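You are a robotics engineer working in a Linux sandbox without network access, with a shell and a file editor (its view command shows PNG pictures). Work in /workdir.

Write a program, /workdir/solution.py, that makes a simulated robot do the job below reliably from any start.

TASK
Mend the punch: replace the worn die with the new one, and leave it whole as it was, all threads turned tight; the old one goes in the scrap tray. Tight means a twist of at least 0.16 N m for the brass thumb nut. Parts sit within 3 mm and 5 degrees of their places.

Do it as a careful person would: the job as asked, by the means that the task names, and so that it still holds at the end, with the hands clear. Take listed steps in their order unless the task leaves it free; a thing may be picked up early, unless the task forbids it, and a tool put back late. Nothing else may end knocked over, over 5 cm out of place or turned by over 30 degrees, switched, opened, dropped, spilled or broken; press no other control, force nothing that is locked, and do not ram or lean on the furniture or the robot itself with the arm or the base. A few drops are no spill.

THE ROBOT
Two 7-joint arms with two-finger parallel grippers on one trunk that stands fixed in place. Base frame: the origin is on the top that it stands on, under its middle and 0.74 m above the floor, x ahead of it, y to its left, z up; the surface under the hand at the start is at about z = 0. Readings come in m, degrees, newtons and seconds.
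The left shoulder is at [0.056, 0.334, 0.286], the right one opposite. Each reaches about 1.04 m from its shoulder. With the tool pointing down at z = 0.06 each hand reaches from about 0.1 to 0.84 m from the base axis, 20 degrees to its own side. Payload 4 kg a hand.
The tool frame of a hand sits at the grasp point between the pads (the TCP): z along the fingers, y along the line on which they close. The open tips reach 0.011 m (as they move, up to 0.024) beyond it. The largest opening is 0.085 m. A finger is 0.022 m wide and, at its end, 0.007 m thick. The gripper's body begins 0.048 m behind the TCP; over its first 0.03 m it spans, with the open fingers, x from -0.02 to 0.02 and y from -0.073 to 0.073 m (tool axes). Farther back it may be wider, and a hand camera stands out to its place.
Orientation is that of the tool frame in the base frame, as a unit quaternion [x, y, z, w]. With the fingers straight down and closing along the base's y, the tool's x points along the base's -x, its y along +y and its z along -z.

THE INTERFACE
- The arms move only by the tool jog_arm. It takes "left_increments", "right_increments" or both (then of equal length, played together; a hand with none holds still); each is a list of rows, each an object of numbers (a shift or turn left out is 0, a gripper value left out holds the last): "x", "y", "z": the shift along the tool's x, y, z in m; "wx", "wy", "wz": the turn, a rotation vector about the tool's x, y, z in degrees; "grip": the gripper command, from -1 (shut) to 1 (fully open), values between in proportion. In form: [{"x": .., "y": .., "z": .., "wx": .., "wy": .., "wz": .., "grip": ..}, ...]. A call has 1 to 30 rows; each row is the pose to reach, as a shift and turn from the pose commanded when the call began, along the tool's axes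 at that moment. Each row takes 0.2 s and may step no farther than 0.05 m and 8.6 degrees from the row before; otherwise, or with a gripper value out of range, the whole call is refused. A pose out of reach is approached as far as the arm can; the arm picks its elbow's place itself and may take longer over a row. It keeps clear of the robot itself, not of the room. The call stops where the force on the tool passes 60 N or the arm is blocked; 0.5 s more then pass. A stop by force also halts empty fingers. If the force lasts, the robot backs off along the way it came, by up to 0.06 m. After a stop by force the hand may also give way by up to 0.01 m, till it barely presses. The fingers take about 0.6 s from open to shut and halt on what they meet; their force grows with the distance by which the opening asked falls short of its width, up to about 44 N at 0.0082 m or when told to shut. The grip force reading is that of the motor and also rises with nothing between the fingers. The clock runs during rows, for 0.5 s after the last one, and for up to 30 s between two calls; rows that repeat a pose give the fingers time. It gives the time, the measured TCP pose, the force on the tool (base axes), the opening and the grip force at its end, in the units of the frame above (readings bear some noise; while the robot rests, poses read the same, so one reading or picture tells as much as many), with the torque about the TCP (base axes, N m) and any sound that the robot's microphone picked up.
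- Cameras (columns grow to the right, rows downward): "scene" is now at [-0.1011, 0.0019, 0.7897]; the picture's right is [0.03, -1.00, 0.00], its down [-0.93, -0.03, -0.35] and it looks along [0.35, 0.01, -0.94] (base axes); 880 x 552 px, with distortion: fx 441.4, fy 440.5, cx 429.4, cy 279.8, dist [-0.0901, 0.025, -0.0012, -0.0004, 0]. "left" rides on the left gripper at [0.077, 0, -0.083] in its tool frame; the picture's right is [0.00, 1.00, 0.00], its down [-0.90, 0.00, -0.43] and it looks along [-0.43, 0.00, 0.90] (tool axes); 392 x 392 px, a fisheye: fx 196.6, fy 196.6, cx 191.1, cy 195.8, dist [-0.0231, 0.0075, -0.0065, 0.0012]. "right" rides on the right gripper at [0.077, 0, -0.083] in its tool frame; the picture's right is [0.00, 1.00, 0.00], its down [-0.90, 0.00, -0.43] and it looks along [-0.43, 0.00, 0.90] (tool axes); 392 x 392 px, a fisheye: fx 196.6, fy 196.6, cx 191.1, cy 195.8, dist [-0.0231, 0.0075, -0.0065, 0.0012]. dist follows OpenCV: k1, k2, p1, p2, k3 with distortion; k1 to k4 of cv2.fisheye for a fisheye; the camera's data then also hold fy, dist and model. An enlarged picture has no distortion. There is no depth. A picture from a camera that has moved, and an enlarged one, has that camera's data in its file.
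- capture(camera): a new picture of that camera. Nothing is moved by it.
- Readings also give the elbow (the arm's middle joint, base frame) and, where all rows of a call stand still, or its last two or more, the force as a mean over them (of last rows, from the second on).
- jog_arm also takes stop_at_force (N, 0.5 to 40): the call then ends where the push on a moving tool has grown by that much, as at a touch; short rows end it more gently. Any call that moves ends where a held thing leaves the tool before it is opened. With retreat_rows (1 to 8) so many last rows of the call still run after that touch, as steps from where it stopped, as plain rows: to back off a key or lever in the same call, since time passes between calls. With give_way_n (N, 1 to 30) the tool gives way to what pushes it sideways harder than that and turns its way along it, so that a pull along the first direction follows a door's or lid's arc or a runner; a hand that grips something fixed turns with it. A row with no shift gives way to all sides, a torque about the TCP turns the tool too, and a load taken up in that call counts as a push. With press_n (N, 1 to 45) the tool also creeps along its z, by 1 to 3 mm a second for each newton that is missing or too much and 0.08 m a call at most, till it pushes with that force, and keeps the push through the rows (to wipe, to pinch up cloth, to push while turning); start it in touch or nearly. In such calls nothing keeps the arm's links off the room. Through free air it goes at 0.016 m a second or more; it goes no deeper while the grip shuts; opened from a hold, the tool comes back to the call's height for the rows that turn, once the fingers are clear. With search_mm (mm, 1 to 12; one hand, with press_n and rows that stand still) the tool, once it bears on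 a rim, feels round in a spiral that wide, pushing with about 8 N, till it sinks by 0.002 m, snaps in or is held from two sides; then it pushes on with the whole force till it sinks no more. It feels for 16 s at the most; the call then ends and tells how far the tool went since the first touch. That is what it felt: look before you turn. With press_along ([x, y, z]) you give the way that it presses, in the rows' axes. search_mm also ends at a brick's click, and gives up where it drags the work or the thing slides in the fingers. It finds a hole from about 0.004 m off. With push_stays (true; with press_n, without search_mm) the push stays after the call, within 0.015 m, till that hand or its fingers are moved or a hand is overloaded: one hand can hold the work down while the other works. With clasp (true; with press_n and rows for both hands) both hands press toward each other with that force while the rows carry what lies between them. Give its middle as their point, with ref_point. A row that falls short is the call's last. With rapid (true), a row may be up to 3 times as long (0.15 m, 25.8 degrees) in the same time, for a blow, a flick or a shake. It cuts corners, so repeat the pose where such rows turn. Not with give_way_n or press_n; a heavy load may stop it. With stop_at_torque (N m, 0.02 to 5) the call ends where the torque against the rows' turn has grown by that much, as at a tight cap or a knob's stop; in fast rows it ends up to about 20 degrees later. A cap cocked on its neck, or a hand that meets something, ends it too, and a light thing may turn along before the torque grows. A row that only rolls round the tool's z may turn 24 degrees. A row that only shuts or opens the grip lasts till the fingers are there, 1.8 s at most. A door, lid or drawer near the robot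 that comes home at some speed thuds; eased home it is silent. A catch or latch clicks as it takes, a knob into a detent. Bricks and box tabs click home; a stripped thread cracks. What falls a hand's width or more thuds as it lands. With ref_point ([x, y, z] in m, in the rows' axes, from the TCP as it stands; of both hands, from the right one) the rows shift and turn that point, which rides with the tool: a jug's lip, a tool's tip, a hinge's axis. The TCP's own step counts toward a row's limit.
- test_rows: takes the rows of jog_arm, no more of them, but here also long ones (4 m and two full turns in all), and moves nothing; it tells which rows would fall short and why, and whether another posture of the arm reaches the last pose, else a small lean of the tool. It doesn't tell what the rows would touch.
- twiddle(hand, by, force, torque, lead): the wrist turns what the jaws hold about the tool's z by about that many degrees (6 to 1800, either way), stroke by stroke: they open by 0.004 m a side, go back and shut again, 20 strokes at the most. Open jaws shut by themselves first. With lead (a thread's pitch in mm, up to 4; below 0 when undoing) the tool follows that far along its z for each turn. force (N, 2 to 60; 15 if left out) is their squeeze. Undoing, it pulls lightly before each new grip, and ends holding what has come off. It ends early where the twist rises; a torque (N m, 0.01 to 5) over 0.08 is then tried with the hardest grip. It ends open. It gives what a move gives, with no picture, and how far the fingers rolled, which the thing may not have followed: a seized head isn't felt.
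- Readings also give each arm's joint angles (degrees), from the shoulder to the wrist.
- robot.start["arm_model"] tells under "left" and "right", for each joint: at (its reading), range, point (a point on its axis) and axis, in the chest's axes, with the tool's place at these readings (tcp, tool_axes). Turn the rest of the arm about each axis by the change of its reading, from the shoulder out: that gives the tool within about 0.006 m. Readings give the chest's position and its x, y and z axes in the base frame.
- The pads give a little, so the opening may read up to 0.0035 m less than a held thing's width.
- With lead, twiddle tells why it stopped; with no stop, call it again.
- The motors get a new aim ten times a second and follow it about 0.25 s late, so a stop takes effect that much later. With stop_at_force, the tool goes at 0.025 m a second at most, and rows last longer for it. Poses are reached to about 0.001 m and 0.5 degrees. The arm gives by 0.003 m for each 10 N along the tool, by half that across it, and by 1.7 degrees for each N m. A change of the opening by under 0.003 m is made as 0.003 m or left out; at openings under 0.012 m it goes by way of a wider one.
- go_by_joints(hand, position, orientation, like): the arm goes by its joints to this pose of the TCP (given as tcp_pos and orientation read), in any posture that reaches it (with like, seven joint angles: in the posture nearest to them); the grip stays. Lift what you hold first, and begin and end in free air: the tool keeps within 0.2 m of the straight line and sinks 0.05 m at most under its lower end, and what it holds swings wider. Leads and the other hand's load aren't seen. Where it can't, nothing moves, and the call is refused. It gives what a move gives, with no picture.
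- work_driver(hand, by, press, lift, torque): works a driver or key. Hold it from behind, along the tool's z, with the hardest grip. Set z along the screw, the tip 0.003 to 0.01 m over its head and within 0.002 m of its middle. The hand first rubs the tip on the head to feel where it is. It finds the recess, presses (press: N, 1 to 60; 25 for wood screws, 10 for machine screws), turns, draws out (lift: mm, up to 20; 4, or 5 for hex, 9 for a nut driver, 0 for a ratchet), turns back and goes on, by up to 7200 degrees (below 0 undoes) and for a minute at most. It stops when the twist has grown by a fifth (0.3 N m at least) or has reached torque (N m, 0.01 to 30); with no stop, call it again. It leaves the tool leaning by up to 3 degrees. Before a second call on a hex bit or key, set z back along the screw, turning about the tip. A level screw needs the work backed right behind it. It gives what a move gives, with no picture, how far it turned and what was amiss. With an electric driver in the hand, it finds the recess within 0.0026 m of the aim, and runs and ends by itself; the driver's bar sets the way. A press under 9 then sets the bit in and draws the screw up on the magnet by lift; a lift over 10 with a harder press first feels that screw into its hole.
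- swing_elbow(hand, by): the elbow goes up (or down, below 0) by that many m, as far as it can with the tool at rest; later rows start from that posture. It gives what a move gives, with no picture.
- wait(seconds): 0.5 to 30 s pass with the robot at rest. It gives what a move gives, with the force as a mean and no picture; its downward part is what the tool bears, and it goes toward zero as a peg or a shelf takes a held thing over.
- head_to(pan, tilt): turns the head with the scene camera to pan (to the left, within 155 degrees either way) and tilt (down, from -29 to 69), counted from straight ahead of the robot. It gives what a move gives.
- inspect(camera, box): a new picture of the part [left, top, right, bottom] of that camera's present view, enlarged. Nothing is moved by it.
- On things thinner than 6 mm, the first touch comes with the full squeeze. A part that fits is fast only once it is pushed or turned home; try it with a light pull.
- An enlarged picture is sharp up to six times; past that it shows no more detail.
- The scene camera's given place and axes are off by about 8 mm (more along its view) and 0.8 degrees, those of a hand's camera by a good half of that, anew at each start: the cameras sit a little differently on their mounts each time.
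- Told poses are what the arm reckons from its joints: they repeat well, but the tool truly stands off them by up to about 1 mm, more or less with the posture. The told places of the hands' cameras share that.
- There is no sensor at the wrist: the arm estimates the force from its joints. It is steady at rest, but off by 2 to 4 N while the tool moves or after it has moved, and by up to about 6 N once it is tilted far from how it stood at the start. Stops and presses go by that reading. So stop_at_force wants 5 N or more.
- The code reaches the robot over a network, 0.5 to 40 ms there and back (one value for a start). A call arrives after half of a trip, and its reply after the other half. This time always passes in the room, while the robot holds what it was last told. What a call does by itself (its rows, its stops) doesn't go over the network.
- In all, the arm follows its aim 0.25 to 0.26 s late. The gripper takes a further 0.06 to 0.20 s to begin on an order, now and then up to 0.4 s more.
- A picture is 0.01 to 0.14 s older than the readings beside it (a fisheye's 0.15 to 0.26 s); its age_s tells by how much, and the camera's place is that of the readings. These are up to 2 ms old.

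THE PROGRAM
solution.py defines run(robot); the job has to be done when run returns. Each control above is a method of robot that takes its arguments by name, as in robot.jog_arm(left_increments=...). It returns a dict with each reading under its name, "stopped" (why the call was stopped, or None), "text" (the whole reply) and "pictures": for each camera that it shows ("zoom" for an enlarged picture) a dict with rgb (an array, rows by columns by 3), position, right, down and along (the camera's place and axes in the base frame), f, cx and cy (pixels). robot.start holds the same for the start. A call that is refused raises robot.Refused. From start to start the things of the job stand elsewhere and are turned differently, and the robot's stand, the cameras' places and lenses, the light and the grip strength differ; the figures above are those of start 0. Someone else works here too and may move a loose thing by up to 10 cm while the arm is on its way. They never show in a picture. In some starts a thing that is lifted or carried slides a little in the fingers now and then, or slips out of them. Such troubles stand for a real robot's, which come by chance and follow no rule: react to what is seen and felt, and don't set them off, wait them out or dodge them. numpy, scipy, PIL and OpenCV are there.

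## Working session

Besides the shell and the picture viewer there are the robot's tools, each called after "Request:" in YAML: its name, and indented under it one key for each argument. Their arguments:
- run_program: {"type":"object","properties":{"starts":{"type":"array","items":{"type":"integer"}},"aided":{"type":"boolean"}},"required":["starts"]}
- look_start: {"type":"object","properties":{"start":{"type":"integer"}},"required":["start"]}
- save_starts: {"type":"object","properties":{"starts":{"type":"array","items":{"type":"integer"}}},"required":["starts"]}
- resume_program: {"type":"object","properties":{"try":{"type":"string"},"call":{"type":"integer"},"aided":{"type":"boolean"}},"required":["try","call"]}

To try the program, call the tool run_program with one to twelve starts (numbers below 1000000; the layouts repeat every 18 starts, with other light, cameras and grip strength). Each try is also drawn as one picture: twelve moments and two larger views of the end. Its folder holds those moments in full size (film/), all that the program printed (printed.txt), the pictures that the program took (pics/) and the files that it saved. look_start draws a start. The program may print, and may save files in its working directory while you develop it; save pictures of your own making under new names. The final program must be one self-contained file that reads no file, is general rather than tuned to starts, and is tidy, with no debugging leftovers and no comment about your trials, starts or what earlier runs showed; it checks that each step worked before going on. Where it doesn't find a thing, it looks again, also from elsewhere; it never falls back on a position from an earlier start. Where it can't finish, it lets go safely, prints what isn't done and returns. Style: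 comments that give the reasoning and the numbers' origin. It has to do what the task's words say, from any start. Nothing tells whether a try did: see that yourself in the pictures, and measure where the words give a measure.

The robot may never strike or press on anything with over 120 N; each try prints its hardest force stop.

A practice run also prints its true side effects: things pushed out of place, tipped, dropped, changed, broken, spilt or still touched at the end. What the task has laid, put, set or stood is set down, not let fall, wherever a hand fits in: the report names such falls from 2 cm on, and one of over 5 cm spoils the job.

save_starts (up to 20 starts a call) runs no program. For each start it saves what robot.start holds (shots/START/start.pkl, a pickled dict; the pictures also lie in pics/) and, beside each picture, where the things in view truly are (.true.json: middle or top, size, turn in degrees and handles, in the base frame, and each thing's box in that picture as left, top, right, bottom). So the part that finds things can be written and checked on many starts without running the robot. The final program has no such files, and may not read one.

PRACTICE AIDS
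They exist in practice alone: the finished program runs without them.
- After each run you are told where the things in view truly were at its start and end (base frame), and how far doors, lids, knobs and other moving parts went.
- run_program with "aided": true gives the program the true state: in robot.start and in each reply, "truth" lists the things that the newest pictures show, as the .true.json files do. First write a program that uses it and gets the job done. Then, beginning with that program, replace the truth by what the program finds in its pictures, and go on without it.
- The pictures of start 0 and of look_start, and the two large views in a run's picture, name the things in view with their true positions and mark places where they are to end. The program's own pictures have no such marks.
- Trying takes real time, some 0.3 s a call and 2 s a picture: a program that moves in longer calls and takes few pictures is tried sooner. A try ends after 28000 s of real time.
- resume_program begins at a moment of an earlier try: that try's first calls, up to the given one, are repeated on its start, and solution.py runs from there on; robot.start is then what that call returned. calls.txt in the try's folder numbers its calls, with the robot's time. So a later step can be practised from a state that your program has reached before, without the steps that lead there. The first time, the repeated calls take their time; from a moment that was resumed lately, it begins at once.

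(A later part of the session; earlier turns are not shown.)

```bash
cd /workdir && cat src/g_job.py src/ee_thread.py
```

```text
# ------------------------------------------------------------------------- the job

TOUCH = 8           # N; the force reading is off by up to 4 N on the move


class Job:
    """Moves the parts one by one, and checks each move."""

    def __init__(self, robot):
        self.rig = Rig(robot)
        self.room = Room(self.rig)
        self.pilot = Pilot(self.rig, self.room)
        self.scout = Scout(self.pilot)
        self.planner = None
        self.steps = None   # what is still to do, as pairs of a part and where it goes

    def work(self):
        for _ in range(3):
            try:
                main, stack, new_die = self.scout.survey()
                break
            except Trouble as trouble:
                print(f"{trouble}; looking again")
        else:
            raise Stuck("the things of the job were not found")
        room = self.room
        self.planner = Planner(self.pilot, main)
        self.steps = [(part, room.stand_for(part)) for part in stack[:0:-1]]
        self.steps += [(stack[0], room.tray)] + [(part, room.base) for part in [new_die] + stack[1:]]
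        while self.steps:
            self.move(*self.steps[0])
            self.steps.pop(0)

    def leave(self):
        """Put down whatever is still held, and take the hands away."""
        for arm in self.rig.arms:
            try:
                if arm.hold:
                    self.put_aside(arm)
                self.pilot.park(arm)
            except Trouble:
                print(f"The {arm.side} hand could not be drawn back.")

    def put_aside(self, arm):
        part = arm.hold.part
        try:
            self.move(part, self.room.stand_for(part))
        except Stuck:
            if arm.hold:        # then right here, on whatever is under it
                self.lower(arm, raised(arm.pose, -part.foot[2]))
                arm.let_go()

    # --- carrying

    def move(self, part, goal):
        """Carry a part into the punch, onto the rest, into the tray or (no goal) onto the bench."""
        arm, lost, cornered = self.planner.main, False, 0
        for _ in range(20):
            try:
                # Where the hand did not get at the part, it starts afresh; every other time it makes room.
                hemmed_in = cornered > 0 and cornered % 2 == 0 and not arm.hold
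                if cornered and not hemmed_in:
                    self.pilot.back_off(arm)
                if lost:
                    self.find_again(arm, part)
                    lost = False
                if hemmed_in and goal is self.room.tray and goal.beside(TRAY.body, part.middle) < -0.01:
                    return      # it has fallen in, and lies where no hand fits
                if hemmed_in:
                    self.drag(part)
                if arm.twisted and not arm.hold:
                    self.pilot.park(arm)
                leg = self.planner.choose_leg(part, goal, cornered)
                arm = leg.grip.arm
                self.carry(part, leg)
                if leg.onto is goal and self.has_arrived(part, leg):
                    return
                cornered = 0
            except Trouble as trouble:
                print(f"{trouble}; trying again")
                lost, cornered = lost or isinstance(trouble, Lost), cornered + 1 if isinstance(trouble, NoWay) else 0
        raise Stuck(f"the {part.name} could not be moved")

    def carry(self, part, leg):
        """Take the part along one leg, and see how it then stands."""
        arm = leg.grip.arm
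        if not arm.hold:
            self.take(part, leg)
        unsure = arm.hold.unsure
        if leg.onto is self.room.base:
            self.fit(part, leg)
        else:
            self.set_down(part, leg)
        if unsure or not self.scout.locate(arm, part):
            self.scout.search(part, arm)

    def has_arrived(self, part, leg):
        """Whether the part, as it was last seen, stands where it was put."""
        if leg.onto is self.room.base and apart(part.foot, leg.place) > 0.0022:
            # The camera looks from 25 degrees aside, so this also shows a part that is 5 mm too high.
            raise Lost(f"the {part.name} is not in its seat")
        return not part.tipped and (leg.onto is None or apart(part.foot, leg.place) < 0.015)

    def find_again(self, arm, part):
        """Look for a part that has slipped out, or that someone has moved."""
        arm.set_grip(part.kind.width + CLEARANCE)
        arm.line(raised(arm.pose, 0.03))
        self.rig.call("wait", seconds=2)        # till it has stopped rolling
        if part.kind is HOLDER:     # it is heavy enough to have shoved the leaflet aside
            self.pilot.park(arm)
            self.scout.check_leaflet(self.rig.scene_view(heading(self.room.base.at(v=0.25))))
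        self.scout.search(part, arm)
        for other in (*self.room.seats, self.room.tray):        # it may have knocked its neighbours aside
            gap = min(part.beside(part.kind.body, other.middle), other.beside(other.kind.body, part.middle))
            if other is not part and other.middle[2] < 0.02 and gap < 0.03:
                self.scout.search(other, arm)

    def drag(self, part):
        """Draw a loose part that is hemmed in out under the finger tips."""
        if self.room.on_punch(part) or (part.kind is HOLDER and not part.tipped):
            return
        arm, pose, shift = self.planner.choose_drag(part)
        self.pilot.make_room_for(arm)
        arm.set_grip(0)
        self.pilot.travel(arm, raised(pose, LOOK_HEIGHT))
        if self.lower(arm, pose) > -np.inf:
            arm.line(arm.pose + shift, 0.004, free=False, press_n=TOUCH, press_along=(-tool_axes(arm.pose)[2]).tolist())
            arm.forget_aim()
        arm.line(raised(arm.pose, LOOK_HEIGHT))
        raise Lost(f"the {part.name} had to be drawn aside")

    def approach(self, part, leg):
        """Bring the open hand over a part and see that it is still there. Returns the pose to grip it in."""
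        arm, pick, planned = leg.grip.arm, leg.pick.copy(), replace(part)
        self.scout.set_up(arm)
        arm.set_grip(part.kind.width + CLEARANCE)
        self.pilot.travel(arm, raised(pick, LOOK_HEIGHT))
        # One that has fallen over has just been measured from three sides.
        if not part.tipped and not self.scout.locate(arm, part):
            self.scout.search(part, arm)
            if part.tipped or apart(part.middle, planned.middle) > 0.01:
                raise Trouble(f"the {part.name} is not where it was")
            self.pilot.make_room_for(arm)       # it was only hard to see from over there
            self.pilot.travel(arm, raised(pick, LOOK_HEIGHT))
        pick[:3] += part.middle - planned.middle
        pick[3] += 0 if part.kind.round else wrap(part.yaw - planned.yaw)
        before, now = self.room.gaps(np.array([leg.pick, pick]), jaws_round(part.kind), self.room.others(part)).min(1)
        if now < min(before, 0) - 0.003 or abs(pick[3] - leg.pick[3]) > 15:
            raise Trouble(f"the {part.name} needs another grip")
        return pick

    def take(self, part, leg):
        """Grip a part, undo it if it is a nut, and lift it clear."""
        arm, planned = leg.grip.arm, replace(part)
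        pick = self.approach(part, leg)
        if not (arm.line(raised(pick, 0.028)) and arm.line(pick, 0.005, stop_at_force=TOUCH + 2)):
            arm.line(raised(arm.pose, LOOK_HEIGHT))
            raise Missed(f"the fingers met something at the {part.name}")
        hold = arm.hold = Hold(part, arm.told_pose, leg.grip)
        arm.set_grip(0)
        if not -0.005 < arm.opening - leg.grip.width < 0.003:     # any wider, and something else is between them
            arm.let_go()
            raise Missed(f"the fingers did not close on the {part.name} alone")
        hold.centre()
        if thread := self.planner.thread_at(part, planned.foot):
            thread.unscrew()
        if 0 < planned.tipped < 15:     # cocked on a post, it only comes off straight
            straight = np.degrees(np.arcsin(leg.grip.up[0]))
            arm.line(np.r_[raised(arm.pose, 0.005)[:4], straight], 0.002, free=False, stop_at_force=25)
        lifted = arm.line(self.room.clear_of(arm.pose, hold), 0.008)
        arm.check_hold()
        if not lifted:
            raise Trouble(f"the {part.name} does not come away")

    def lower(self, arm, goal):
        """Let the held part down till it bears; returns how far over the goal the hand stopped."""
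        # The arm gives by up to 1.5 mm for each N at full stretch, so aim well below the goal.
        untouched = arm.line(raised(goal, -0.024), 0.004, free=False, stop_at_force=TOUCH)
        arm.check_hold()
        return -np.inf if untouched else arm.told_pose[2] - goal[2]

    def set_down(self, part, leg):
        """Stand the held part on the bench, on the rest or in the tray."""
        arm, tray = leg.grip.arm, self.room.tray
        if leg.onto is tray:        # it is loose, so see that it is still there
            self.pilot.go_and_see(arm, tray.foot, 0.13, 0.08, arm.roll(leg.put))
            before = replace(tray)
            if not self.scout.spot(arm.look(), tray, 0.15):
                self.scout.search(tray, arm)
            if apart(tray.foot, before.foot) > 0.008 or abs(wrap(tray.yaw - before.yaw, 180)) > 10:
                raise Trouble("the tray is not where it was")
        over = self.room.clear_of(leg.put, arm.hold)
        self.pilot.travel(arm, over)
        # A part that has slid, or is tipped, touches a little early; any other thing is higher.
        early = 0.025 if arm.hold.unsure else 0.014
        proud = self.lower(arm, leg.put)
        if proud > early:       # it may only have been the force reading
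            proud = self.lower(arm, leg.put)
        # What is felt alike at two places is the part itself, which hangs lower than it did.
        if abs(proud) > early and abs(proud - arm.hold.early) > 0.003:
            arm.hold.early = max(proud, 0)
            self.room.block_off(leg.place[:3])
            arm.line(over)
            raise Trouble(f"the {part.name} finds no footing")
        arm.let_go()
        part.foot = np.r_[part.foot[:2], leg.place[2]]
        self.room.used.append(part.foot)

    def fit(self, part, leg):
        """Put the held part into the punch, and feel that it is home."""
        arm, seat = leg.grip.arm, self.room.seats[part]
        rise = THREAD / 360 * PITCH if part.kind is NUT else 0.0     # a nut stops at the thread's start
        self.pilot.travel(arm, self.room.clear_of(leg.put, arm.hold))
        for attempt in range(3):
            self.scout.measure_hold(arm)
            goal = leg.put.copy()
            if not part.kind.round:
                goal[3] = seat.yaw - arm.hold.yaw
            goal[:3] += seat.foot - arm.hold.foot(goal)
            over = self.room.clear_of(goal, arm.hold)
            arm.line(raised(over, -HEADROOM / 2))
            proud = self.lower(arm, raised(goal, rise))
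            if proud > 0.003 and attempt > 0:       # on a rim once more: feel for the hole
                arm.jog([{"z": 0.0}] * 2, press_n=10, search_mm=4)
                arm.forget_aim()
                arm.check_hold()
                proud = arm.told_pose[2] - goal[2] - rise
            if -0.01 < proud <= 0.003:
                break
            arm.line(np.r_[arm.pose[:2], over[2:]], 0.008)
        else:
            arm.hold.unsure = True
            raise Trouble(f"the {part.name} does not go home")
        if part.kind is NUT:
            self.planner.thread_at(part, seat.foot).screw_on()
        else:
            arm.let_go()
        part.take_place_of(seat)


def run(robot):
    job = Job(robot)
    try:
        job.work()
    except Exception as problem:        # whatever it is, no part may be left hanging in the hand
        print(f"Stopped: {problem}.")
        print("Not done:", "anything" if job.steps is None else "; ".join(
            f"{part.name} to the {goal.name if goal else 'bench'}" for part, goal in job.steps))
    job.leave()


# ------------------------------------------------------------------------- turning nuts

PITCH = 0.00125     # M8 studs
THREAD = 2160       # a nut sits about six turns deep
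TIGHT = 0.35        # N m; twice the 0.16 asked, since the arm only estimates the twist
ROLL_STEP = 15      # a row; a faster roll throws the elbow about


class Thread:
    """A stud, and how the hand turns the nut that it grips there: in strokes through a sweep of yaws."""

    def __init__(self, arm, seat, sweep):
        self.arm, self.seat, self.sweep = arm, seat, sweep
        self.undone = 0     # how far its nut has been turned off
        self.axis = None    # where the hand stood over it at the first stroke

    def in_sweep(self, pose):
        return self.sweep.mean() + wrap(pose[3] - self.sweep.mean())

    def roll_rows(self, yaw, place):
        """Rows that roll the hand to a yaw within the sweep, and bring it to that place."""
        pose = self.arm.pose
        change = np.r_[(place - pose[:3]) @ tool_axes(pose), self.in_sweep(pose) - yaw]
        shares = np.linspace(0, 1, int(abs(change[3]) / (ROLL_STEP + 0.5)) + 2)[1:]
        return [dict(zip(("x", "y", "z", "wz"), (t * change).tolist())) for t in shares]

    def regrip(self, yaw):
        """Open, roll back and grip the nut again, at the height to which it has come."""
        middle = self.seat.middle + min(self.undone, THREAD) / 360 * PITCH * UP
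        height = poses_for(middle, plain_grip(self.arm, NUT).middle, yaw, 0)[2]
        rows = self.roll_rows(yaw, np.r_[self.axis, height])
        self.arm.jog([{"grip": grip_value(NUT.width + 0.009)}] + rows + [rows[-1] | {"grip": -1}])
        self.arm.check_hold()

    def stroke(self, yaw, push=0.0, **options):
        """Turn the nut to a yaw, following its thread. Returns whether it got there."""
        arm, before = self.arm, self.in_sweep(self.arm.told_pose)
        done = arm.jog(self.roll_rows(yaw, arm.pose[:3] + ((yaw - before) / 360 * PITCH - push) * UP), **options)
        self.undone += self.in_sweep(arm.told_pose) - before
        arm.check_hold()
        return done

    def unscrew(self):
        """Turn the nut till a light pull brings it away."""
        arm, self.axis = self.arm, self.arm.pose[:2]
        for count in range(2 * THREAD // np.ptp(self.sweep)):
            if self.undone > THREAD - 45:
                # Where the thread still holds, the hand stays put and the arm pulls with 15 N.
                before = arm.told_pose[2]
                arm.jog([{"z": -0.003}] + [{"z": -0.006}] * 2)
                arm.check_hold()
                if arm.told_pose[2] - before > 0.004:
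                    return
                arm.jog([{"z": 0.003}, {"z": 0.006}])
            if count:
                self.regrip(self.sweep[0])
            self.stroke(self.sweep[-1])
        arm.let_go()
        raise Missed(f"the {self.seat.name} does not come off")

    def screw_on(self):
        """Run the nut, which rests on the stud, down and turn it tight."""
        arm, self.axis = self.arm, self.arm.pose[:2]
        self.undone, stops = THREAD, 0
        # The first stroke presses by 1.5 mm (5 N), so that the thread takes.
        running = self.stroke(self.sweep[0], 0.0015, stop_at_torque=0.4)
        while self.undone > (-360 if running else 360):
            stops = 0 if running else stops + 1
            if stops == 2:
                self.unscrew()
                raise Trouble(f"the {self.seat.name} binds on its thread")
            self.regrip(self.sweep[-1])
            running = self.stroke(self.sweep[0], stop_at_torque=0.4)
        # A fast stop lets the nut spring back, so the last turn is a slow one.
        self.undone = 0
        self.regrip(self.sweep.mean())
        for torque in (TIGHT, TIGHT, 0.75 * TIGHT):     # weak fingers may slip before the full twist
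            reply = arm.rig.call("twiddle", hand=arm.side, by=90, lead=1000 * PITCH, torque=torque)
            arm.forget_aim()
            if "rose to the torque" in (reply["stopped"] or ""):
                return arm.let_go()
        arm.let_go()
        raise Lost(f"the {self.seat.name} does not get tight")
```

```bash
cd /workdir && cat src/e_scout.py
```

```text
# ------------------------------------------------------------------------- finding things

class Scout:
    """Takes the cameras to where they see a thing, and keeps the room's record of it."""

    def __init__(self, pilot):
        self.pilot, self.rig, self.room = pilot, pilot.rig, pilot.room
        self.head_error = np.zeros(3)

    def read_scene(self, first_view):
        """Find the punch, the leaflet and the bare bench, turning the head if need be."""
        for pan in (None, 0, -40, 40):
            view = first_view if pan is None else self.rig.scene_view(pan)
            # Of its two ways round, take the one with u to the robot's right and v away from it.
            score, punch = find_by_colour(view, Thing("punch", WHOLE_PUNCH, np.array([0.3, 0, 0]), -90), 0.6)
            if score > 0.3:
                score, leaflet = find_leaflet(view, punch)
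                if score > 0.4:
                    self.room.note(leaflet)
                    self.room.chart(view, self.room.note(punch))
                    return view, punch
        raise Trouble("the punch and its leaflet were not found")

    def survey(self):
        """Find everything. Returns the arm for the job, the stack's parts and the new die."""
        rig, room = self.rig, self.room
        _, punch = self.read_scene(rig.view(rig.robot.start["pictures"]["scene"]).balance())
        for arm in rig.arms:
            self.pilot.park(arm)
        scene, punch = self.read_scene(rig.scene_view(heading(punch.foot + (0.25, 0, 0))))
        room.rest, room.tray, die = (Thing(name, kind, punch.foot, punch.yaw) for name, kind in
                                     (("rest", REST), ("scrap tray", TRAY), ("new die", NEW_DIE)))
        # An arm works best about 0.5 m from its shoulder; the punch is often too near the other.
        work = list(punch.at(POSTS)) + ([room.rest.foot] if self.spot(scene, room.rest, 0.35) else [])
        main = min(rig.arms, key=lambda arm: np.abs(apart(np.array(work), arm.shoulder) - 0.52).max())

        self.overview(main, punch.foot, 0.28)
        nuts = [Thing("nut", NUT, punch.at(u, 0, NUT.seat)) for u in POSTS]
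        self.calibrate(main, nuts)
        room.base = room.note(Thing("punch", BASE, (nuts[0].foot + nuts[1].foot) * (0.5, 0.5, 0),
                                    heading(nuts[1].foot - nuts[0].foot)))
        stack = [room.note(Thing(name, kind, room.base.at(u, 0, kind.seat), room.base.yaw)) for name, kind, u in STACK]
        room.seats = {part: replace(part) for part in stack}
        room.seats[die] = room.seats[stack[0]]

        # The punch's true place takes most of the error out of the head's picture.
        self.head_error = punch.foot - room.base.foot
        self.check_leaflet(scene)
        unseen = []
        for thing in (room.rest, room.tray, die):
            thing.foot = room.base.foot
            if self.spot(scene, thing, 0.35 if thing is room.rest else 0.5):
                room.note(thing)
            else:
                unseen.append(thing)
        # A second look, from near by: the rest is often half hidden from the head,
        # and nothing is taken apart before the new die is known to be there.
        for thing in dict.fromkeys([die, room.rest] + unseen):
            room.chart(scene, room.base)
            self.search(thing, main)
            room.note(thing)
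        room.chart(scene, room.base)
        return main, stack, die

    def check_leaflet(self, scene):
        """Place the leaflet anew from a view of the head, with that camera's error taken out."""
        scene.eye = scene.eye - self.head_error
        score, leaflet = find_leaflet(scene, self.room.base)
        if score > 0.4:
            self.room.note(leaflet)

    def set_up(self, arm, lost=None):
        """Calibrate a hand's camera, if that is still to do, on a round part that stands handy."""
        marks = [(abs(apart(part.foot, arm.shoulder) - 0.45), part) for part in self.room.seats
                 if part is not lost and part.kind.round and not part.tipped and part.foot[2] < 0.001]
        for _, mark in cheapest_first(marks)[:2]:
            with suppress(Trouble):
                if arm.mount is None:
                    self.overview(arm, mark.foot)
                    self.calibrate(arm, [mark])

    def calibrate(self, arm, marks):
        """Measure how the hand's camera sits, and where the marks (round parts) truly stand:
        only with both right do they stay put as the hand turns and rises over them."""
        middle = np.mean([mark.top for mark in marks], 0)
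        layout = [mark.top - middle for mark in marks]
        sightings = []

        def tops(unknown):
            return middle + (*unknown[6:8], 0) + Rotation.from_rotvec((0, 0, unknown[8])).apply(layout)

        def misfit(unknown):
            misses = []
            for view, index, ray in sightings:
                view.correct(unknown[:6])
                misses.append((view.cast(view.eye + view.axes @ ray, middle[2]) - tops(unknown)[index])[:2])
            # A sighting is good to 0.3 mm; a camera sits about 3 mm and 0.006 rad off on each axis.
            return np.r_[np.ravel(misses) / 0.0003, unknown / np.repeat((0.003, 0.006, 0.1), 3)]

        unknown = np.zeros(9)
        # One look from afar finds the marks, three from near by tell the camera's shift, and a last one its tilt.
        near = [(0.055, 0.03, roll) for roll in (-120, 0, 120)]
        for over, back, roll in ((0.17, 0.06, -40), *near, (0.17, 0.03, 120)):
            self.pilot.go_and_see(arm, tops(unknown).mean(0), middle[2] + over, back, roll)
            reach = 0.012 if sightings else 0.045
            view = arm.look(np.vstack([surround(mark, reach + 0.008) for mark in marks]))
            view.correct(unknown[:6])
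            for index, mark in enumerate(marks):
                for score, seen in find_by_edges(view, mark, reach)[:1]:
                    if score > GOOD_FIT:
                        sightings.append((view, index, view.axes.T @ (seen.top - view.eye)))
            if not sightings:
                raise Lost(f"the {marks[0].name} is not where it seemed to be")
            unknown = least_squares(misfit, unknown, loss="soft_l1", f_scale=2, x_scale=0.003).x
            for mark, top in zip(marks, tops(unknown)):
                mark.foot = mark.foot + top - mark.top
        if len(sightings) < 4 * len(marks) or np.percentile(np.abs(misfit(unknown)[:-9]), 80) > 4:
            raise Lost(f"the {arm.side} camera's pictures of the {marks[0].name} do not agree")
        arm.mount = unknown[:6]

    def overview(self, arm, point, height=0.22):
        """A wide picture from straight over a point, where the fingers hide little of it."""
        self.pilot.go_and_see(arm, point, height, 0.08)
        view = arm.look()
        if arm.grey is None:
            arm.grey = view.balance(self.room.grid.points()[::4, ::4][self.room.room_around[::4, ::4] > 0.02]).grey
        return view

    def spot(self, view, thing, reach):
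        """Look in one view for a thing that stands on the bench, and note where it is."""
        if thing.kind.bores:
            found = [seen for score, seen in find_by_edges(view, thing, reach)
                     if score > GOOD_FIT and not self.is_another(view, thing, seen)]
        else:
            found = [seen for score, seen in [find_by_colour(view, thing, reach)] if score > 0.25]
        if found:
            thing.take_place_of(found[0])
        return bool(found)

    def is_another(self, view, part, seen):
        """Whether what looks like the part is only its picture on the leaflet, or something known
        of its size: another part, or a lug of the punch. In a glare only red stays itself."""
        body = part.kind.body
        for other in self.room.others(part):
            if other.kind.height > LOW and other.beside(other.kind.body, seen.middle) < 0:
                return True
            for solid in other.kind.solids:
                middle = other.at(solid.u, solid.v, (solid.low + solid.high) / 2)
                same_size = abs(solid.half_u + solid.radius - body.half_u - body.radius) < 0.005
                colours = {solid.colour, body.colour}
                same_colour = len(colours) == 1 or (part.kind.round and "red" not in colours)
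                # One view tells the line of sight well, but the height only roughly.
                in_line = apart(view.cast(seen.middle, middle[2]), middle) < 0.011
                if same_size and same_colour and in_line and abs(seen.middle[2] - middle[2]) < 0.035:
                    return True
        return self.room.grid.read(self.room.to_edge, seen.middle) < -0.03

    def search(self, thing, first_arm):
        """Look for a thing from over its last place, and then all over the bench."""
        room, last = self.room, thing.middle * (1, 1, 0)
        points = Grid(last, 0.8, 0.17).points().reshape(-1, 3)      # an overview takes in 0.3 m, so they overlap
        points = points[room.grid.read(room.to_edge, points) > -0.02]
        stations = [(apart(point, last) + 0.3 * (arm is not first_arm), arm, point)
                    for arm, point in product([first_arm] if first_arm.hold else self.rig.arms, points)]
        # A part in plain view scores over 0.7. One that is half hidden scores no more than
        # clutter can, so a poorer fit is only taken once more views have shown no better one.
        found, wanted = [(0.0, None)], 0.7
        for _, arm, point in cheapest_first(stations):
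            self.set_up(arm, thing)
            try:
                view = self.overview(arm, point)
            except NoWay:
                continue
            if thing.kind.bores:
                found += self.pick_out(arm, view, thing, point, wanted)
            elif self.spot(view, seen := replace(thing, foot=point), 0.25):
                found.append((1.0, seen))
            if best_first(found)[0][0] > wanted:
                break
            wanted = max(wanted - (0.005 if thing.kind.round else 0.015), GOOD_FIT)     # more things look round
        score, seen = best_first(found)[0]
        if score < GOOD_FIT - 0.05:
            raise Stuck(f"the {thing.name} was not found")
        thing.take_place_of(seen)

    def pick_out(self, arm, view, part, point, wanted):
        """Search a wide view for a part that lies anyhow near a point. Yields (score, part) till one is good enough."""
        # A part looks different from each side, so the view is searched in tiles.
        reach = 2 * part.kind.extent
        tiles = Grid(point, max(0.15 - reach, 0), 2 * reach).points().reshape(-1, 3)
        tops = self.room.height_near(tiles, reach, part)
        middles = np.array([tile + z * UP for tile, top in zip(tiles, tops)
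                            for z in np.arange(0.012, top + 0.022, 0.02)])
        tried = []
        for score, guess in find_fallen(view, part, middles, reach):
            fresh = all(apart(view.cast(guess.middle, 0), place) > part.kind.extent / 2 for place in tried)
            if score > GOOD_FIT - 0.1 and fresh and len(tried) < 3 and not self.is_another(view, part, guess):
                tried.append(view.cast(guess.middle, 0))
                score, seen = self.examine(arm, part, guess)
                yield score, seen
                if score > wanted:
                    return

    def examine(self, arm, part, guess):
        """Look closely at what may be the part, from three sides. Returns a score, and how it lies."""
        views, telling, starts = [], [], []
        for roll in (None, -70, 70):
            try:
                if roll is not None:
                    self.pilot.go_and_see(arm, guess.middle, max(guess.middle[2] + 0.09, 0.16), 0.0, roll)
            except NoWay:
                continue
            views.append(view := arm.look(surround(guess, 0.035)))
            heights = guess.middle[2] + np.array([-0.014, 0, 0.014])
            middles = np.array([view.cast(guess.middle, z) for z in heights[heights > 0]])
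            found = [seen for score, seen in find_fallen(view, part, middles, 0.025)
                     if score > GOOD_FIT - 0.1 and not self.is_another(view, part, seen)][:5]
            if found:
                telling.append(view)
                # One view tells the distance only roughly, so the joint fit starts from several.
                starts += [seen.posed(seen.middle + away * unit(seen.middle - view.eye))
                           for seen in found for away in np.linspace(-0.012, 0.012, 5)]
            elif not telling:
                break
        if len(telling) < 2:
            return 0.0, guess
        met, seen = best_first(refine(telling, start, ANYHOW) for start in starts)[0]
        if part.kind is NUT:
            # Boss up, a nut has all the edges of an upright one and fits both ways about alike.
            # Upright, it meets only some 70 % as much of the other way's edges.
            other_met, other = refine(telling, seen.flipped(), ANYHOW)
            seen = other if other_met > met * (1 - 0.16 * seen.axes[2, 2]) else seen
        lowest = seen.at(*cloud(part.kind).T)[:, 2].min()
        if lowest < -0.006 or sum(self.is_another(view, part, seen) for view in views) > 1:
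            return 0.0, seen
        # A false find shows in only some of the views, and often hangs in the air.
        matched = np.mean([max([0] + [score for score, _ in match_edges(view, [seen], 0.002)]) for view in views])
        hanging = lowest > self.room.height_near(seen.middle, part.kind.extent, part) + 0.008
        floor = self.room.height_near(seen.middle, 0, part)     # anything thicker than 8 mm may be a roof
        return (met + matched) / 2 - 0.15 * hanging, evened(seen, floor * (floor < 0.008))

    def locate(self, arm, part, reach=0.025):
        """Measure a part's place closely, from where the hand is. Returns whether it was seen."""
        view = arm.look(surround(part, reach))
        found = [seen for score, seen in find_by_edges(view, part, reach) if score > GOOD_FIT]
        if found:
            part.take_place_of(found[0])
        return bool(found)

    def measure_hold(self, arm):
        """Parts slide in the fingers, so see how this one sits now."""
        view = arm.look(surround(arm.hold.part, 0.016))
        arm.check_hold()
        score, seen = find_in_hand(view, arm.hold.part)
        if score > GOOD_FIT - 0.2:      # the fingers hide some of it, and shade the rest
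            arm.hold.measure(seen, arm.told_pose)
```

```bash
cd /workdir && cat src/c_arm.py
```

```text
# ------------------------------------------------------------------------- arms

# A hand's pose is (x, y, z, yaw, lean): the TCP, the heading of the camera's side, and
# the lean about the closing line, by which the fingers point toward the camera's side.

UPPER_ARM, FOREARM, WRIST = 0.4208, 0.3143, 0.3095      # from the robot's arm model
WIDE_OPEN, FINGER_HALF_WIDTH = 0.085, 0.011             # from the gripper's description
ROWS = 30               # the most that a call takes
ROW_TURN = 7            # degrees a row; 8.6 are allowed
BITE = 0.006            # by which the finger tips pass the point that they grip
CLEARANCE = 0.016       # the jaws open this much wider than a part
LOOK_HEIGHT = 0.05      # over a grip: the whole part shows between the open fingers


def tool_axes(pose):
    """The tool's x, y and z, as the columns of a matrix."""
    lean = np.radians(pose[..., 4:5])
    ahead = toward(pose[..., 3])
    return np.stack([np.cos(lean) * ahead + np.sin(lean) * UP, toward(pose[..., 3] - 90),
                     np.sin(lean) * ahead - np.cos(lean) * UP], -1)


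def pose_of(place, axes):
    return np.r_[place, heading(axes[:, 1]) + 90, np.degrees(np.arcsin(axes[2, 0]))]


def raised(pose, by):
    return pose + np.array([0, 0, by, 0, 0])


def tip_depth(opening):
    """How far the finger tips stand beyond the TCP: they swing outward as they shut."""
    return np.interp(opening, (0.030, 0.045, 0.060, 0.085), (0.0236, 0.022, 0.019, 0.011))


def grip_value(opening):
    return float(np.clip(2 * opening / WIDE_OPEN - 1, -1, 1))


def hand_balls(opening, shut=None):
    """The hand as balls (x, y, z, radius in tool axes), while it goes from opening to shut."""
    shut = shut or opening
    tip = tip_depth(shut)
    # A finger is 7 mm thick at its tip, and twice that from 6 mm up. Nothing may lie in the tips' way.
    finger = [(gap, 0.005, 0.005) for gap in np.r_[np.arange(shut, opening - 0.005, 0.025), opening]]
    finger += [(opening, 0.013, 0.0075), (opening, 0.030, 0.009)]
    balls = [(0, 0, z, 0.045) for z in (-0.12, -0.17, -0.22, -0.27, -0.31)]     # palm and wrist
    balls += [(0, y, -0.066, 0.02) for y in np.linspace(-0.054, 0.054, 5)]      # linkage
    balls += [(-0.04, 0, -0.125, 0.022), (0.05, 0, -0.17, 0.04)]                # boxes on the wrist
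    balls += [(0.077, 0, -0.087, 0.022)]                                        # camera
    for side in (-1, 1):
        balls.append((0, side * (opening / 2 + 0.016), tip - 0.052, 0.016))     # knuckle
        balls += [(edge * (FINGER_HALF_WIDTH - radius), side * (gap / 2 + radius - 0.0015), tip - back, radius)
                  for edge, (gap, back, radius) in product((-1, 1), finger)]
    return np.array(balls)


def placed(balls, pose):
    """The balls' middles in the base frame, for one pose or many."""
    return pose[..., None, :3] + balls[:, :3] @ np.swapaxes(tool_axes(pose), -1, -2)


def poses_for(points, offset, yaws, leans):
    """The hand's poses that bring an offset (in the tool's axes) to the points."""
    poses = np.zeros(np.shape(yaws) + (5,))
    poses[..., 3], poses[..., 4] = yaws, leans
    poses[..., :3] = points - tool_axes(poses) @ offset
    return poses


@dataclass(eq=False)
class Grip:
    """A way for a hand to hold a part."""
    arm: "Arm"
    width: float            # the part's, between the jaws
    lean: float             # the hand's, as it takes the part
    side: float             # the hand's yaw against the part's
    middle: np.ndarray      # the part's middle, and
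    up: np.ndarray          # the way to its top, in the tool's axes
    makeshift: bool = False

    def top(self, lean):
        """The way to the part's top when the hand has this lean, and yaw 0."""
        return tool_axes(np.array([0, 0, 0, 0, lean])) @ self.up


def plain_grip(arm, kind, lean=0, side=0):
    """The grip on a part that stands upright: the fingers' lowest corner is at its tips' height."""
    bite = min((kind.body.high - kind.tips) / 2, BITE)
    up = tool_axes(np.array([0, 0, 0, 0, lean]))[2]
    contact = kind.tips + FINGER_HALF_WIDTH * abs(up[0]) - bite * up[2]
    return Grip(arm, kind.width, lean, side, (tip_depth(kind.width) - bite) * UP - (contact - kind.waist) * up, up)


def cloud(kind):
    """Points all over a part's ends, in its own frame, so close that no post fits between."""
    points = []
    for solid in kind.solids:
        if solid.radius:
            end = np.vstack([corners(solid, 8), (solid.u, solid.v, 0)])
        else:
            end = np.array(list(product(np.linspace(-1, 1, 9), (-1, 0, 1), (0,)))) * (solid.half_u, solid.half_v, 0)
        points += [end + solid.low * UP, end + solid.high * UP]
    return np.vstack(points)


class Hold:
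    """How a part sits in the hand."""

    def __init__(self, part, pose, grip):
        self.part, self.grip = part, grip
        self.unsure = grip.makeshift    # it has to be stood down and taken anew
        self.early = 0.0                # by how much it last touched down too soon
        self.measure(part, pose)

    def measure(self, seen, pose):
        axes = tool_axes(pose)
        self.offset, self.yaw = (seen.foot - pose[:3]) @ axes, seen.yaw - pose[3]
        self.balls = np.pad(self.offset + cloud(seen.kind) @ seen.axes.T @ axes, ((0, 0), (0, 1)))

    def centre(self):
        """The jaws push a part to their middle, and a plate square to them."""
        self.offset[1], self.yaw = 0.0, -self.grip.side

    def foot(self, pose):
        return pose[:3] + tool_axes(pose) @ self.offset


class Rig:
    """The robot, with its newest readings."""

    def __init__(self, robot):
        self.robot, self.readings = robot, dict(robot.start)
        self.arms = [Arm(self, "left"), Arm(self, "right")]

    def call(self, control, **arguments):
        try:
            reply = getattr(self.robot, control)(**arguments)
        except self.robot.Refused as refusal:
            raise NoWay(f"{control} was refused: {refusal}") from refusal
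        self.readings.update(reply)
        return reply

    def view(self, picture):
        """A view that knows which parts of the picture the robot itself fills."""
        mast = np.linspace((0.045, 0, 0.085, 0.04), (-0.03, 0, 0.03, 0.06), 4)
        column = np.linspace((-0.01, 0, 0.12, 0.04), (-0.15, 0, 0.6, 0.04), 16)
        return View(picture, np.vstack([mast, column] + [arm.balls() for arm in self.arms]))

    def scene_view(self, pan):
        self.call("head_to", pan=float(pan), tilt=69.0)
        self.call("wait", seconds=0.5)
        return self.view(self.call("capture", camera="scene")["pictures"]["scene"]).balance()


class Arm:
    def __init__(self, rig, side):
        self.rig, self.side = rig, side
        start = rig.robot.start
        self.shoulder = np.r_[start["arm_model"][side]["point"][0][:2], 0] + start["chest position"]
        self.parked = False
        self.hold = None
        self.mount = None       # how its camera is off its told place, once that is measured
        self.grey = None        # the bench's colour in its camera
        self.forget_aim()
        self.first_view, self.first_frame = View(start["pictures"][side], ()), self.frame()

    def read(self, name):
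        return np.array(self.rig.readings[f"{self.side}_{name}"], float)

    @property
    def opening(self):
        return float(self.read("gripper_width"))

    def frame(self):
        return self.read("tcp_pos"), Rotation.from_quat(self.read("orientation")).as_matrix()

    @property
    def pose(self):
        """The pose last commanded."""
        return pose_of(*self.aim)

    @property
    def told_pose(self):
        return pose_of(*self.frame())

    def balls(self):
        joints = [self.shoulder * (1, 1, 0), self.shoulder, self.read("elbow"), self.wrist(self.pose)]
        links = [np.linspace(np.r_[a, radius], np.r_[b, radius], 10)
                 for a, b, radius in zip(joints, joints[1:], (0.056, 0.065, 0.055))]
        hand = hand_balls(self.opening)
        return np.vstack(links + [np.c_[placed(hand, self.pose), hand[:, 3]]])

    # --- what the arm can reach

    def wrist(self, pose):
        return pose[..., :3] - WRIST * tool_axes(pose)[..., 2]

    def roll(self, pose):
        """About what the last joint has to turn, with the elbow up."""
        return wrap(pose[..., 3] - heading(pose[..., :3] - self.shoulder))

    def spare_reach(self, pose):
        """How far the wrist stays inside the shell that the elbow's range (2 to 145 degrees)
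        allows, and outside the zone over the shoulder where the arm would have to whip round."""
        line = self.wrist(pose) - self.shoulder
        distance = np.linalg.norm(line, axis=-1)
        return np.minimum.reduce([distance - 0.243, 0.735 - distance, np.hypot(line[..., 0], line[..., 1]) - 0.17])

    def cramp(self, pose):
        """A cost near the ends of reach, and where the upper arm would tip over backward:
        from there its first joint soon runs to its end."""
        from_top = np.linalg.norm(self.wrist(pose) - self.shoulder - UPPER_ARM * UP, axis=-1)
        return 3 * lack(self.spare_reach(pose), 0.06) + 4 * lack(from_top - FOREARM, 0.06)

    def rise_to_reach(self, pose):
        """How far a pose that is too near the shoulder has to rise to be in reach."""
        line = self.wrist(pose) - self.shoulder
        missing = 0.255 ** 2 - line[..., 0] ** 2 - line[..., 1] ** 2
        return np.where(missing > 0, np.sqrt(np.abs(missing)) - line[..., 2], 0)

    def strain(self, pose):
        """A cost that rises toward the ends of reach and roll, and is infinite at them."""
        roll = np.abs(self.roll(pose))
        return np.where((self.spare_reach(pose) > 0.012) & (roll < 152), self.cramp(pose) + (roll / 130) ** 4, np.inf)

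    # --- moving

    def forget_aim(self):
        self.aim, self.sightings = self.frame(), 0

    def jog(self, rows, free=False, **options):
        """Run rows and keep track of the commanded pose, from which the next rows count.
        Each call lands about 0.6 mm off it, so readings taken in free air are averaged in."""
        reply = self.rig.call("jog_arm", **{f"{self.side}_increments": rows}, **options)
        place, axes = self.aim
        shift = axes @ [rows[-1].get(key, 0) for key in ("x", "y", "z")]
        turn = Rotation.from_rotvec([rows[-1].get(key, 0) for key in ("wx", "wy", "wz")], degrees=True)
        place, axes = place + shift, axes @ turn.as_matrix()
        told_place, told_axes = self.frame()
        twist = Rotation.from_matrix(axes.T @ told_axes).as_rotvec()
        slack = 0.004 + np.radians(1) * np.linalg.norm(shift)       # the rows' axes are known to a degree
        short = np.linalg.norm(told_place - place) > slack or np.linalg.norm(twist) > np.radians(3)
        if reply["stopped"] or "out of reach" in reply["text"] or (free and short):
            self.forget_aim()
            return False
        if free:
            self.sightings += 1
            place = place + (told_place - place) / self.sightings
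            axes = axes @ Rotation.from_rotvec(twist / self.sightings).as_matrix()
        self.aim = (place, axes)
        return True

    def rows(self, poses):
        place, axes = self.aim
        rows, last = [], np.zeros(3)
        for pose in poses:
            turn = Rotation.from_matrix(axes.T @ tool_axes(pose)).as_rotvec(degrees=True)
            if np.linalg.norm(turn - last) > 180:       # keep a roll going past half a turn
                turn *= 1 - 360 / np.linalg.norm(turn)
            last = turn
            values = np.r_[axes.T @ (pose[:3] - place), turn]
            rows.append(dict(zip(("x", "y", "z", "wx", "wy", "wz"), map(float, values))))
        return rows

    def follow(self, poses, free=True, **options):
        """Go through the poses, one a row. Returns whether the hand got to the last."""
        # A stop may have left the hand leaning sideways, by more than the first row can make up.
        square = self.rows([self.pose])[0]
        off = np.linalg.norm(list(square.values()))
        if off > 1.5:
            shares = np.linspace(0, 1, int(off / ROW_TURN) + 2)[1:].tolist()
            self.jog([{key: share * value for key, value in square.items()} for share in shares])
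        return all(self.jog(self.rows(poses[i:i + ROWS]), free, **options) for i in range(0, len(poses), ROWS))

    def line(self, goal, step=0.02, **options):
        """Go straight to a pose near by, by step a row."""
        start = self.pose
        change = goal - start
        change[3] = wrap(change[3])
        count = int(max(np.linalg.norm(change[:3]) / step, np.linalg.norm(change[3:]) / ROW_TURN)) + 1
        return self.follow(np.linspace(start, start + change, count + 1)[1:], **options)

    def can_follow(self, ways):
        """Ask the robot itself, which also knows its own body. The rows are shared out among the ways."""
        each = (ROWS - 4) // max(sum(len(way) > 1 for way in ways), 1)
        picked = [pose for way in ways for pose in way[::-len(way) // each][::-1]]
        try:
            reply = self.rig.robot.test_rows(**{f"{self.side}_increments": self.rows(picked)})
        except self.rig.robot.Refused:
            return False
        return "fall short" not in reply["text"]

        self.jog([{"grip": grip_value(opening)}])

    def let_go(self):
        width, self.hold = self.hold.part.kind.width, None
        self.set_grip(width + CLEARANCE)
        self.line(raised(self.pose, LOOK_HEIGHT))

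    def check_hold(self):
        """Keep the held part's place up to date, and notice when it has left the fingers."""
        hold = self.hold
        if hold:
            hold.part.take_place_of(Thing("", hold.part.kind, hold.foot(self.told_pose), self.told_pose[3] + hold.yaw))
            if self.opening < hold.grip.width - 0.005:       # the pads give by up to 3.5 mm
                self.hold = None
                raise Lost(f"the {hold.part.name} is not in the fingers")

    def raise_elbow(self):
        """Rolling the hand lets the elbow wander; up, it is clear of the room and the mast."""
        line = self.wrist(self.pose) - self.shoulder
        sideways = np.cross(line, (0, 0, 1))
        bend = np.cross(line, self.read("elbow") - self.shoulder)
        if sideways @ bend < np.cos(np.radians(30)) * np.linalg.norm(sideways) * np.linalg.norm(bend):
            self.rig.call("swing_elbow", hand=self.side, by=0.3)
            self.forget_aim()

    @property
    def twisted(self):
        """Whether the upper arm leans backward or the wrist has flipped: then joints soon run to their ends."""
        joints = self.read("joint angles")
        return joints[1] < 0 or abs(joints[2]) > 100 or joints[5] < 0

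    def unwind(self):
        """Bring a parked arm into its plain posture: elbow up, and all in one upright plane."""
        place, axes = self.aim
        outward = heading(place - self.shoulder) * np.sign(self.shoulder[1])
        self.rig.call("go_by_joints", hand=self.side, position=place.tolist(),
                      orientation=Rotation.from_matrix(axes).as_quat().tolist(),
                      like=[float(-outward), 13, 0, 100, 0, 65, 0])
        self.forget_aim()

    # --- looking

    def look(self, points=None):
        """A picture from the hand's camera; with points, enlarged to just take them in."""
        self.rig.call("wait", seconds=0.5)      # its pictures are up to 0.26 s old
        if points is None:
            picture = self.rig.call("capture", camera=self.side)["pictures"][self.side]
        else:
            # The camera rides on the hand, so the first picture tells where they will show.
            (place, axes), (first_place, first_axes) = self.frame(), self.first_frame
            self.first_view.correct(np.zeros(6) if self.mount is None else self.mount)
            where = self.first_view.pixels(first_place + (points - place) @ axes @ first_axes.T)
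            size = len(self.first_view.rgb)
            half = min(np.ptp(where, axis=0).max(), size - 2) / 2
            middle = np.clip((where.min(0) + where.max(0)) / 2, half, size - 1 - half)
            box = [int(value) for value in np.r_[middle - half, middle + half]]
            picture = self.rig.call("inspect", camera=self.side, box=box)["pictures"]["zoom"]
        view = self.rig.view(picture)
        if self.mount is not None:
            view.correct(self.mount)
        if self.grey is not None:
            view.grey = self.grey
        return view
```

```bash
cd /workdir && cat dev/hooks.py && ls dev && ls runs | tail -40 | tr '\n' ' '
```

```text
# ---- dev hooks
def _hook():
    import sys, pickle, time, traceback, functools
    G = globals()
    np.set_printoptions(precision=4, suppress=True, linewidth=250)
    log = open('log.txt', 'w', buffering=1)
    S = dict(n=0, t=0.0, truth=None, depth=0, pic=0)
    KN = {id(v): k for k, v in G.items() if isinstance(v, Kind)}
    TN = dict(NUT='brass thumb nut', SPRING='red urethane spring', NEW_DIE='new die', WORN_DIE='worn die', STRIPPER='yellow stripper plate',
              HOLDER='punch holder plate', TRAY='red scrap tray')
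    rec = open('views.pkl', 'wb')
    rooms = open('rooms.pkl', 'wb')

    def P(*a):
        print('%4d %6.1f ' % (S['n'], S['t']) + ' ' * S['depth'], *a, file=log)

    def tprint(*a, **k):
        if 'file' in k:
            return _print(*a, **k)
        P('PRINT', *a)
        if a[0].startswith('Stopped'): _print('%d:' % S['n'], *a)
    import builtins
    _print = builtins.print
    G['print'] = tprint
    call = Rig.call

    def logged(self, control, **k):
        r = call(self, control, **k)
        S['n'] += 1; S['t'] = r.get('time_s', S['t'])
        if r.get('pictures'):
            S['truth'] = r.get('truth'); S['pic'] = S['n']
            for p in r['pictures'].values():
                p['n'] = S['n']; p['truth'] = r.get('truth')
        side = k.get('hand') or ('left' if 'left_increments' in k else 'right' if 'right_increments' in k else None)
        if side:
            a = self.arms[side == 'right']; rows = k.get(side + '_increments', ())
            opt = {x: y for x, y in k.items() if 'incr' not in x and x != 'hand'}
            P('.', control[:5], side[0], len(rows), opt or '', 'p', a.told_pose[:3], 'y%.1f l%.1f' % tuple(a.told_pose[3:]), 'w%.4f' % a.opening,
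              'F', a.read('force').round(1), 'Tz%.2f' % a.read('torque')[2], 'J' + ','.join('%.0f' % j for j in a.read('joint angles')),
              ('STOP ' + str(r['stopped'])[:110]) if r['stopped'] else '', 'REACH' + r['text'].split('out of reach')[1].split('\n')[0][38:200] if 'out of reach' in r['text'] else '',
              ' | '.join(l for l in r['text'].split('\n') if 'sound' in l.lower() or 'heard' in l.lower()), ' | '.join(l for l in r['text'].split('\n') if not l.startswith(('left_', 'right_', 'time', 'chest', 'head'))) if control == 'twiddle' or 'search_mm' in k else '')
        return r
    Rig.call = logged

    def miss(thing, truth):
        name = TN.get(KN.get(id(thing.kind)))
        c = [t for t in truth or () if t.get('name') == name and 'centre' in t]
        if not c:
            return ''
        cl = thing.foot + cloud(thing.kind) @ thing.axes.T; mid = (cl.min(0) + cl.max(0)) / 2
        t = min(c, key=lambda t: np.linalg.norm(t['centre'] - mid))
        return 'miss mm %s top %.1f tilt %.0f/%s' % ((1000 * (mid[:2] - t['centre'][:2])).round(1), 1000 * (cl[:, 2].max() - t['foot_top_z'][1]), thing.tipped, t.get('tilt')) + \
            ('' if thing.kind.round else ' yaw %.1f' % wrap(thing.yaw - t['yaw'], 90))

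    def seeing(name):
        f = G[name]

        @functools.wraps(f)
        def w(view, thing, *a, **k):
            r = f(view, thing, *a, **k)
            kn = KN.get(id(thing.kind))
            pickle.dump(dict(f=name, pic=view.picture, spheres=view.spheres, eye=view.eye, axes=view.axes, grey=view.grey,
                             kind=kn, name=thing.name, foot=thing.foot, yaw=thing.yaw, tilt=thing.tilt, roll=thing.roll, args=a), rec); rec.flush()
            rs = r if isinstance(r, list) else [r]
            P('SEE', name, 'pic', view.picture.get('n'), thing.name, 'scores', ['%.2f' % x[0] for x in rs[:3]],
              *(('at', rs[0][1].foot, 'moved mm', (1000 * (rs[0][1].foot - thing.foot)).round(1), 'dyaw %.1f' % (rs[0][1].yaw - thing.yaw), miss(rs[0][1], view.picture.get('truth')))
                if rs and rs[0][1] is not None else ('NONE; guess', miss(thing, view.picture.get('truth')))))
            return r
        G[name] = w
    for name in ('find_by_edges', 'find_in_hand', 'find_by_colour', 'find_fallen'):
        seeing(name)

    def step(cls, name):
        f = getattr(cls, name)

        def w(self, *a, **k):
            P('>', name, *[x.name if isinstance(x, Thing) else x.side if isinstance(x, Arm) else '' for x in a]); S['depth'] += 1
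            if name == 'choose_leg':
                pickle.dump((S['n'], {t.name: (t.foot, t.yaw, t.tilt, t.roll) for t in self.room.things}), rooms); rooms.flush()
            try:
                r = f(self, *a, **k)
                if isinstance(r, Leg):
                    P('LEG', r.grip.arm.side, r.grip.lean, 'w', r.grip.width, 'top', r.grip.top(r.put[4]).round(1), 'pick', r.pick, 'put', r.put, 'onto', r.onto and r.onto.name)
                if name == 'calibrate':
                    P('MOUNT', a[0].mount, [miss(m, S['truth']) for m in a[1]])
                if name == 'examine':
                    sc, q = r; P('EXAMINED', *((q.middle, 'ypr %.0f %.0f %.0f' % (q.yaw, q.tilt, q.roll), 's%.2f' % sc, miss(q, S['truth'])) if sc > .5 else ('no %.2f' % sc, miss(a[2], S['truth']))))
                if name == 'survey':
                    P('ROOM', [(t.name, t.foot.round(3).tolist(), round(float(t.yaw), 1)) for t in self.room.things])
                return r
            except Exception as e:
                P('! %s in %s: %s' % (type(e).__name__, name, e)); raise
            finally:
                S['depth'] -= 1
        setattr(cls, name, w)
    for name in ('survey calibrate search examine move choose_leg drag take fit set_down find_again unscrew screw_on').split():
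        for cls in (Job, Scout, Planner, Pilot, Thread):
            if hasattr(cls, name):
                step(cls, name)
    if '_stage' in G:
        _stage(P, S)
    real = G['run']

    def run(robot):
        t = time.process_time()
        for p in robot.start['pictures'].values():
            p['n'] = 0; p['truth'] = robot.start.get('truth')
        tape = open('tape.pkl', 'wb')
        pickle.dump(robot.start, tape)

        class Taped:
            start, Refused = robot.start, robot.Refused

            def __getattr__(self, name):
                def f(**k):
                    try:
                        r = getattr(robot, name)(**k)
                    except robot.Refused as e:
                        P('REFUSED', name, str(e)[:200]); pickle.dump((name, k, str(e)), tape); raise
                    pickle.dump((name, k, r), tape); tape.flush()
                    if name == 'test_rows' and 'fall short' in r['text']:
                        P('TEST', len(list(k.values())[0]), r['text'][:260].replace('\n', ' '))
                    return r
                return f
        try:
            real(Taped())
        except Exception:
            P(traceback.format_exc()); _print(traceback.format_exc()[-600:])
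        _print('END sim %.0f calls %d cpu %.0f' % (S['t'], S['n'], time.process_time() - t))
    return run


_real_run = run


def run(robot):
    globals()['run'] = _real_run
    _hook()(robot)
all.sh
base0.py
blind.py
build.sh
core.py
ev.sh
exam.py
exam2.py
geo.py
hooks.py
last.sh
layouts.py
lg.sh
log.sh
maps.py
mc.py
mc.sh
mock.py
mont.py
patch.py
pp.py
probe.py
probe2.py
replay.py
s.sh
stage.py
state.py
try_state.py
views.py
020_start62 020_start63 020_start66 020_start67 020_start68 020_start71 021_start62 022_start72 022_start74 022_start75 022_start77 022_start78 022_start79 022_start80 022_start82 022_start83 022_start85 022_start87 022_start88 023_start100 023_start101 023_start102 023_start103 023_start104 023_start105 023_start106 023_start107 023_start108 023_start109 023_start110 023_start111 024_start105 024_start109 024_start90 024_start93 024_start95 024_start97 024_start98 024_start99 mock # notes (dev only)
Punch frame: c, u (long axis, to robot's right), v (away). bench u +-0.7, v -0.25..0.45 (wall). rest at (-0.27,+0.08): blocks 0.023 wide at +-0.035, 0.06 deep, 0.045 high, foot 0.13x0.06x0.004
base 0.18x0.093 top z .024; tabs to +-0.113; die z .016-.036 D32 bore 13; stripper .037-.047 156x44; springs .047-.079 D30; holder .079-.095 156x48, knob top .123, punch tip .041; nuts .096-.113 D30; posts +-0.058
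thread 1.25 mm, ~2350 deg to come off (nut rises 8 mm), lifts off freely then. twiddle slow.
mast: foot disc r .055 at (-0.03,0); bracket to x=.072,y+-.025, top z=.115; column leans back from x~0.02
tip beyond TCP: w85 .011, w60 .019, w45 .022, w<=30 .0236
rolls faster than ~70 deg/s swing the elbow; slow = least norm. swing_elbow(0.3) -> elbow top. go_by_joints 20 deg/s
per-call position noise +-0.6 mm. torque reading noise +-0.15. insertions tolerate 1.5-3 mm. parts slide 3-5 mm down in fingers at times, or slip out on lift
starts run in parallel; sim ~2.4x slower than real time
resume_program with long prefixes diverges (not deterministic) -> use fresh runs. log to log.txt (run reply prints tail of stdout)
```

```bash
cd /workdir && cat dev/views.py; ls runs/*/views.pkl | wc -l; grep -h "SEE find_in_hand" runs/0{1[4-9],2[0-4]}*/log.txt | grep -v "plate" | awk '{print}' | wc -l; du -sh runs; df -h /workdir | tail -1
```

```text
import sys,pickle,glob
sys.path.insert(0,'/workdir/dev')
import core
from core import *
np.set_printoptions(precision=4,suppress=True,linewidth=200)
def load(run):
    f=open(f'/workdir/runs/{run}/views.pkl','rb')
    while True:
        try: r=pickle.load(f)
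        except EOFError: return
        v=View(r['pic'],r['spheres']); v.eye,v.axes,v.grey=r['eye'],r['axes'],r['grey']
        r['view']=v; r['n']=r['pic'].get('n'); r['run']=run
        r['thing']=Thing(r['name'],getattr(core,r['kind']),r['foot'],r['yaw'],r.get('tilt',0),r.get('roll',0)) if r['kind'] and hasattr(core,r['kind']) else None
        yield r
def sheet(ims,cols,out='/tmp/m.png',size=320):
    ims=[cv2.resize(i,(size,size*i.shape[0]//i.shape[1]),interpolation=cv2.INTER_AREA) for i in ims]
    h=max(i.shape[0] for i in ims); M=np.zeros((-(-len(ims)//cols)*h,cols*size,3),np.uint8)
    for k,i in enumerate(ims): M[k//cols*h:k//cols*h+i.shape[0],k%cols*size:k%cols*size+size]=i
    cv2.imwrite(out,M[...,::-1])
def lab(r,pts=None,text=''):
    im=np.array(r['pic']['rgb'],np.uint8).copy()
    if pts is not None:
        for x,y in r['view'].pixels(pts): cv2.circle(im,(int(round(x)),int(round(y))),1,(0,255,0),-1)
    cv2.putText(im,f"{r['run'][9:]}:{r['n']} {r['name']} {text}",(4,int(im.shape[1]/22)),0,im.shape[1]/700,(255,0,255),max(1,im.shape[1]//400)); return im
if __name__=='__main__':
    ns=set(map(int,sys.argv[3:])); ims={}
    for r in load(sys.argv[1]):
        if r['n'] in ns: ims[r['n']]=lab(r)
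    sheet(list(ims.values()),min(len(ims),1300//int(sys.argv[2])),size=int(sys.argv[2]))
75
258
8.0G	runs
/dev/vda        252G  9.6G   72G  12% /
```

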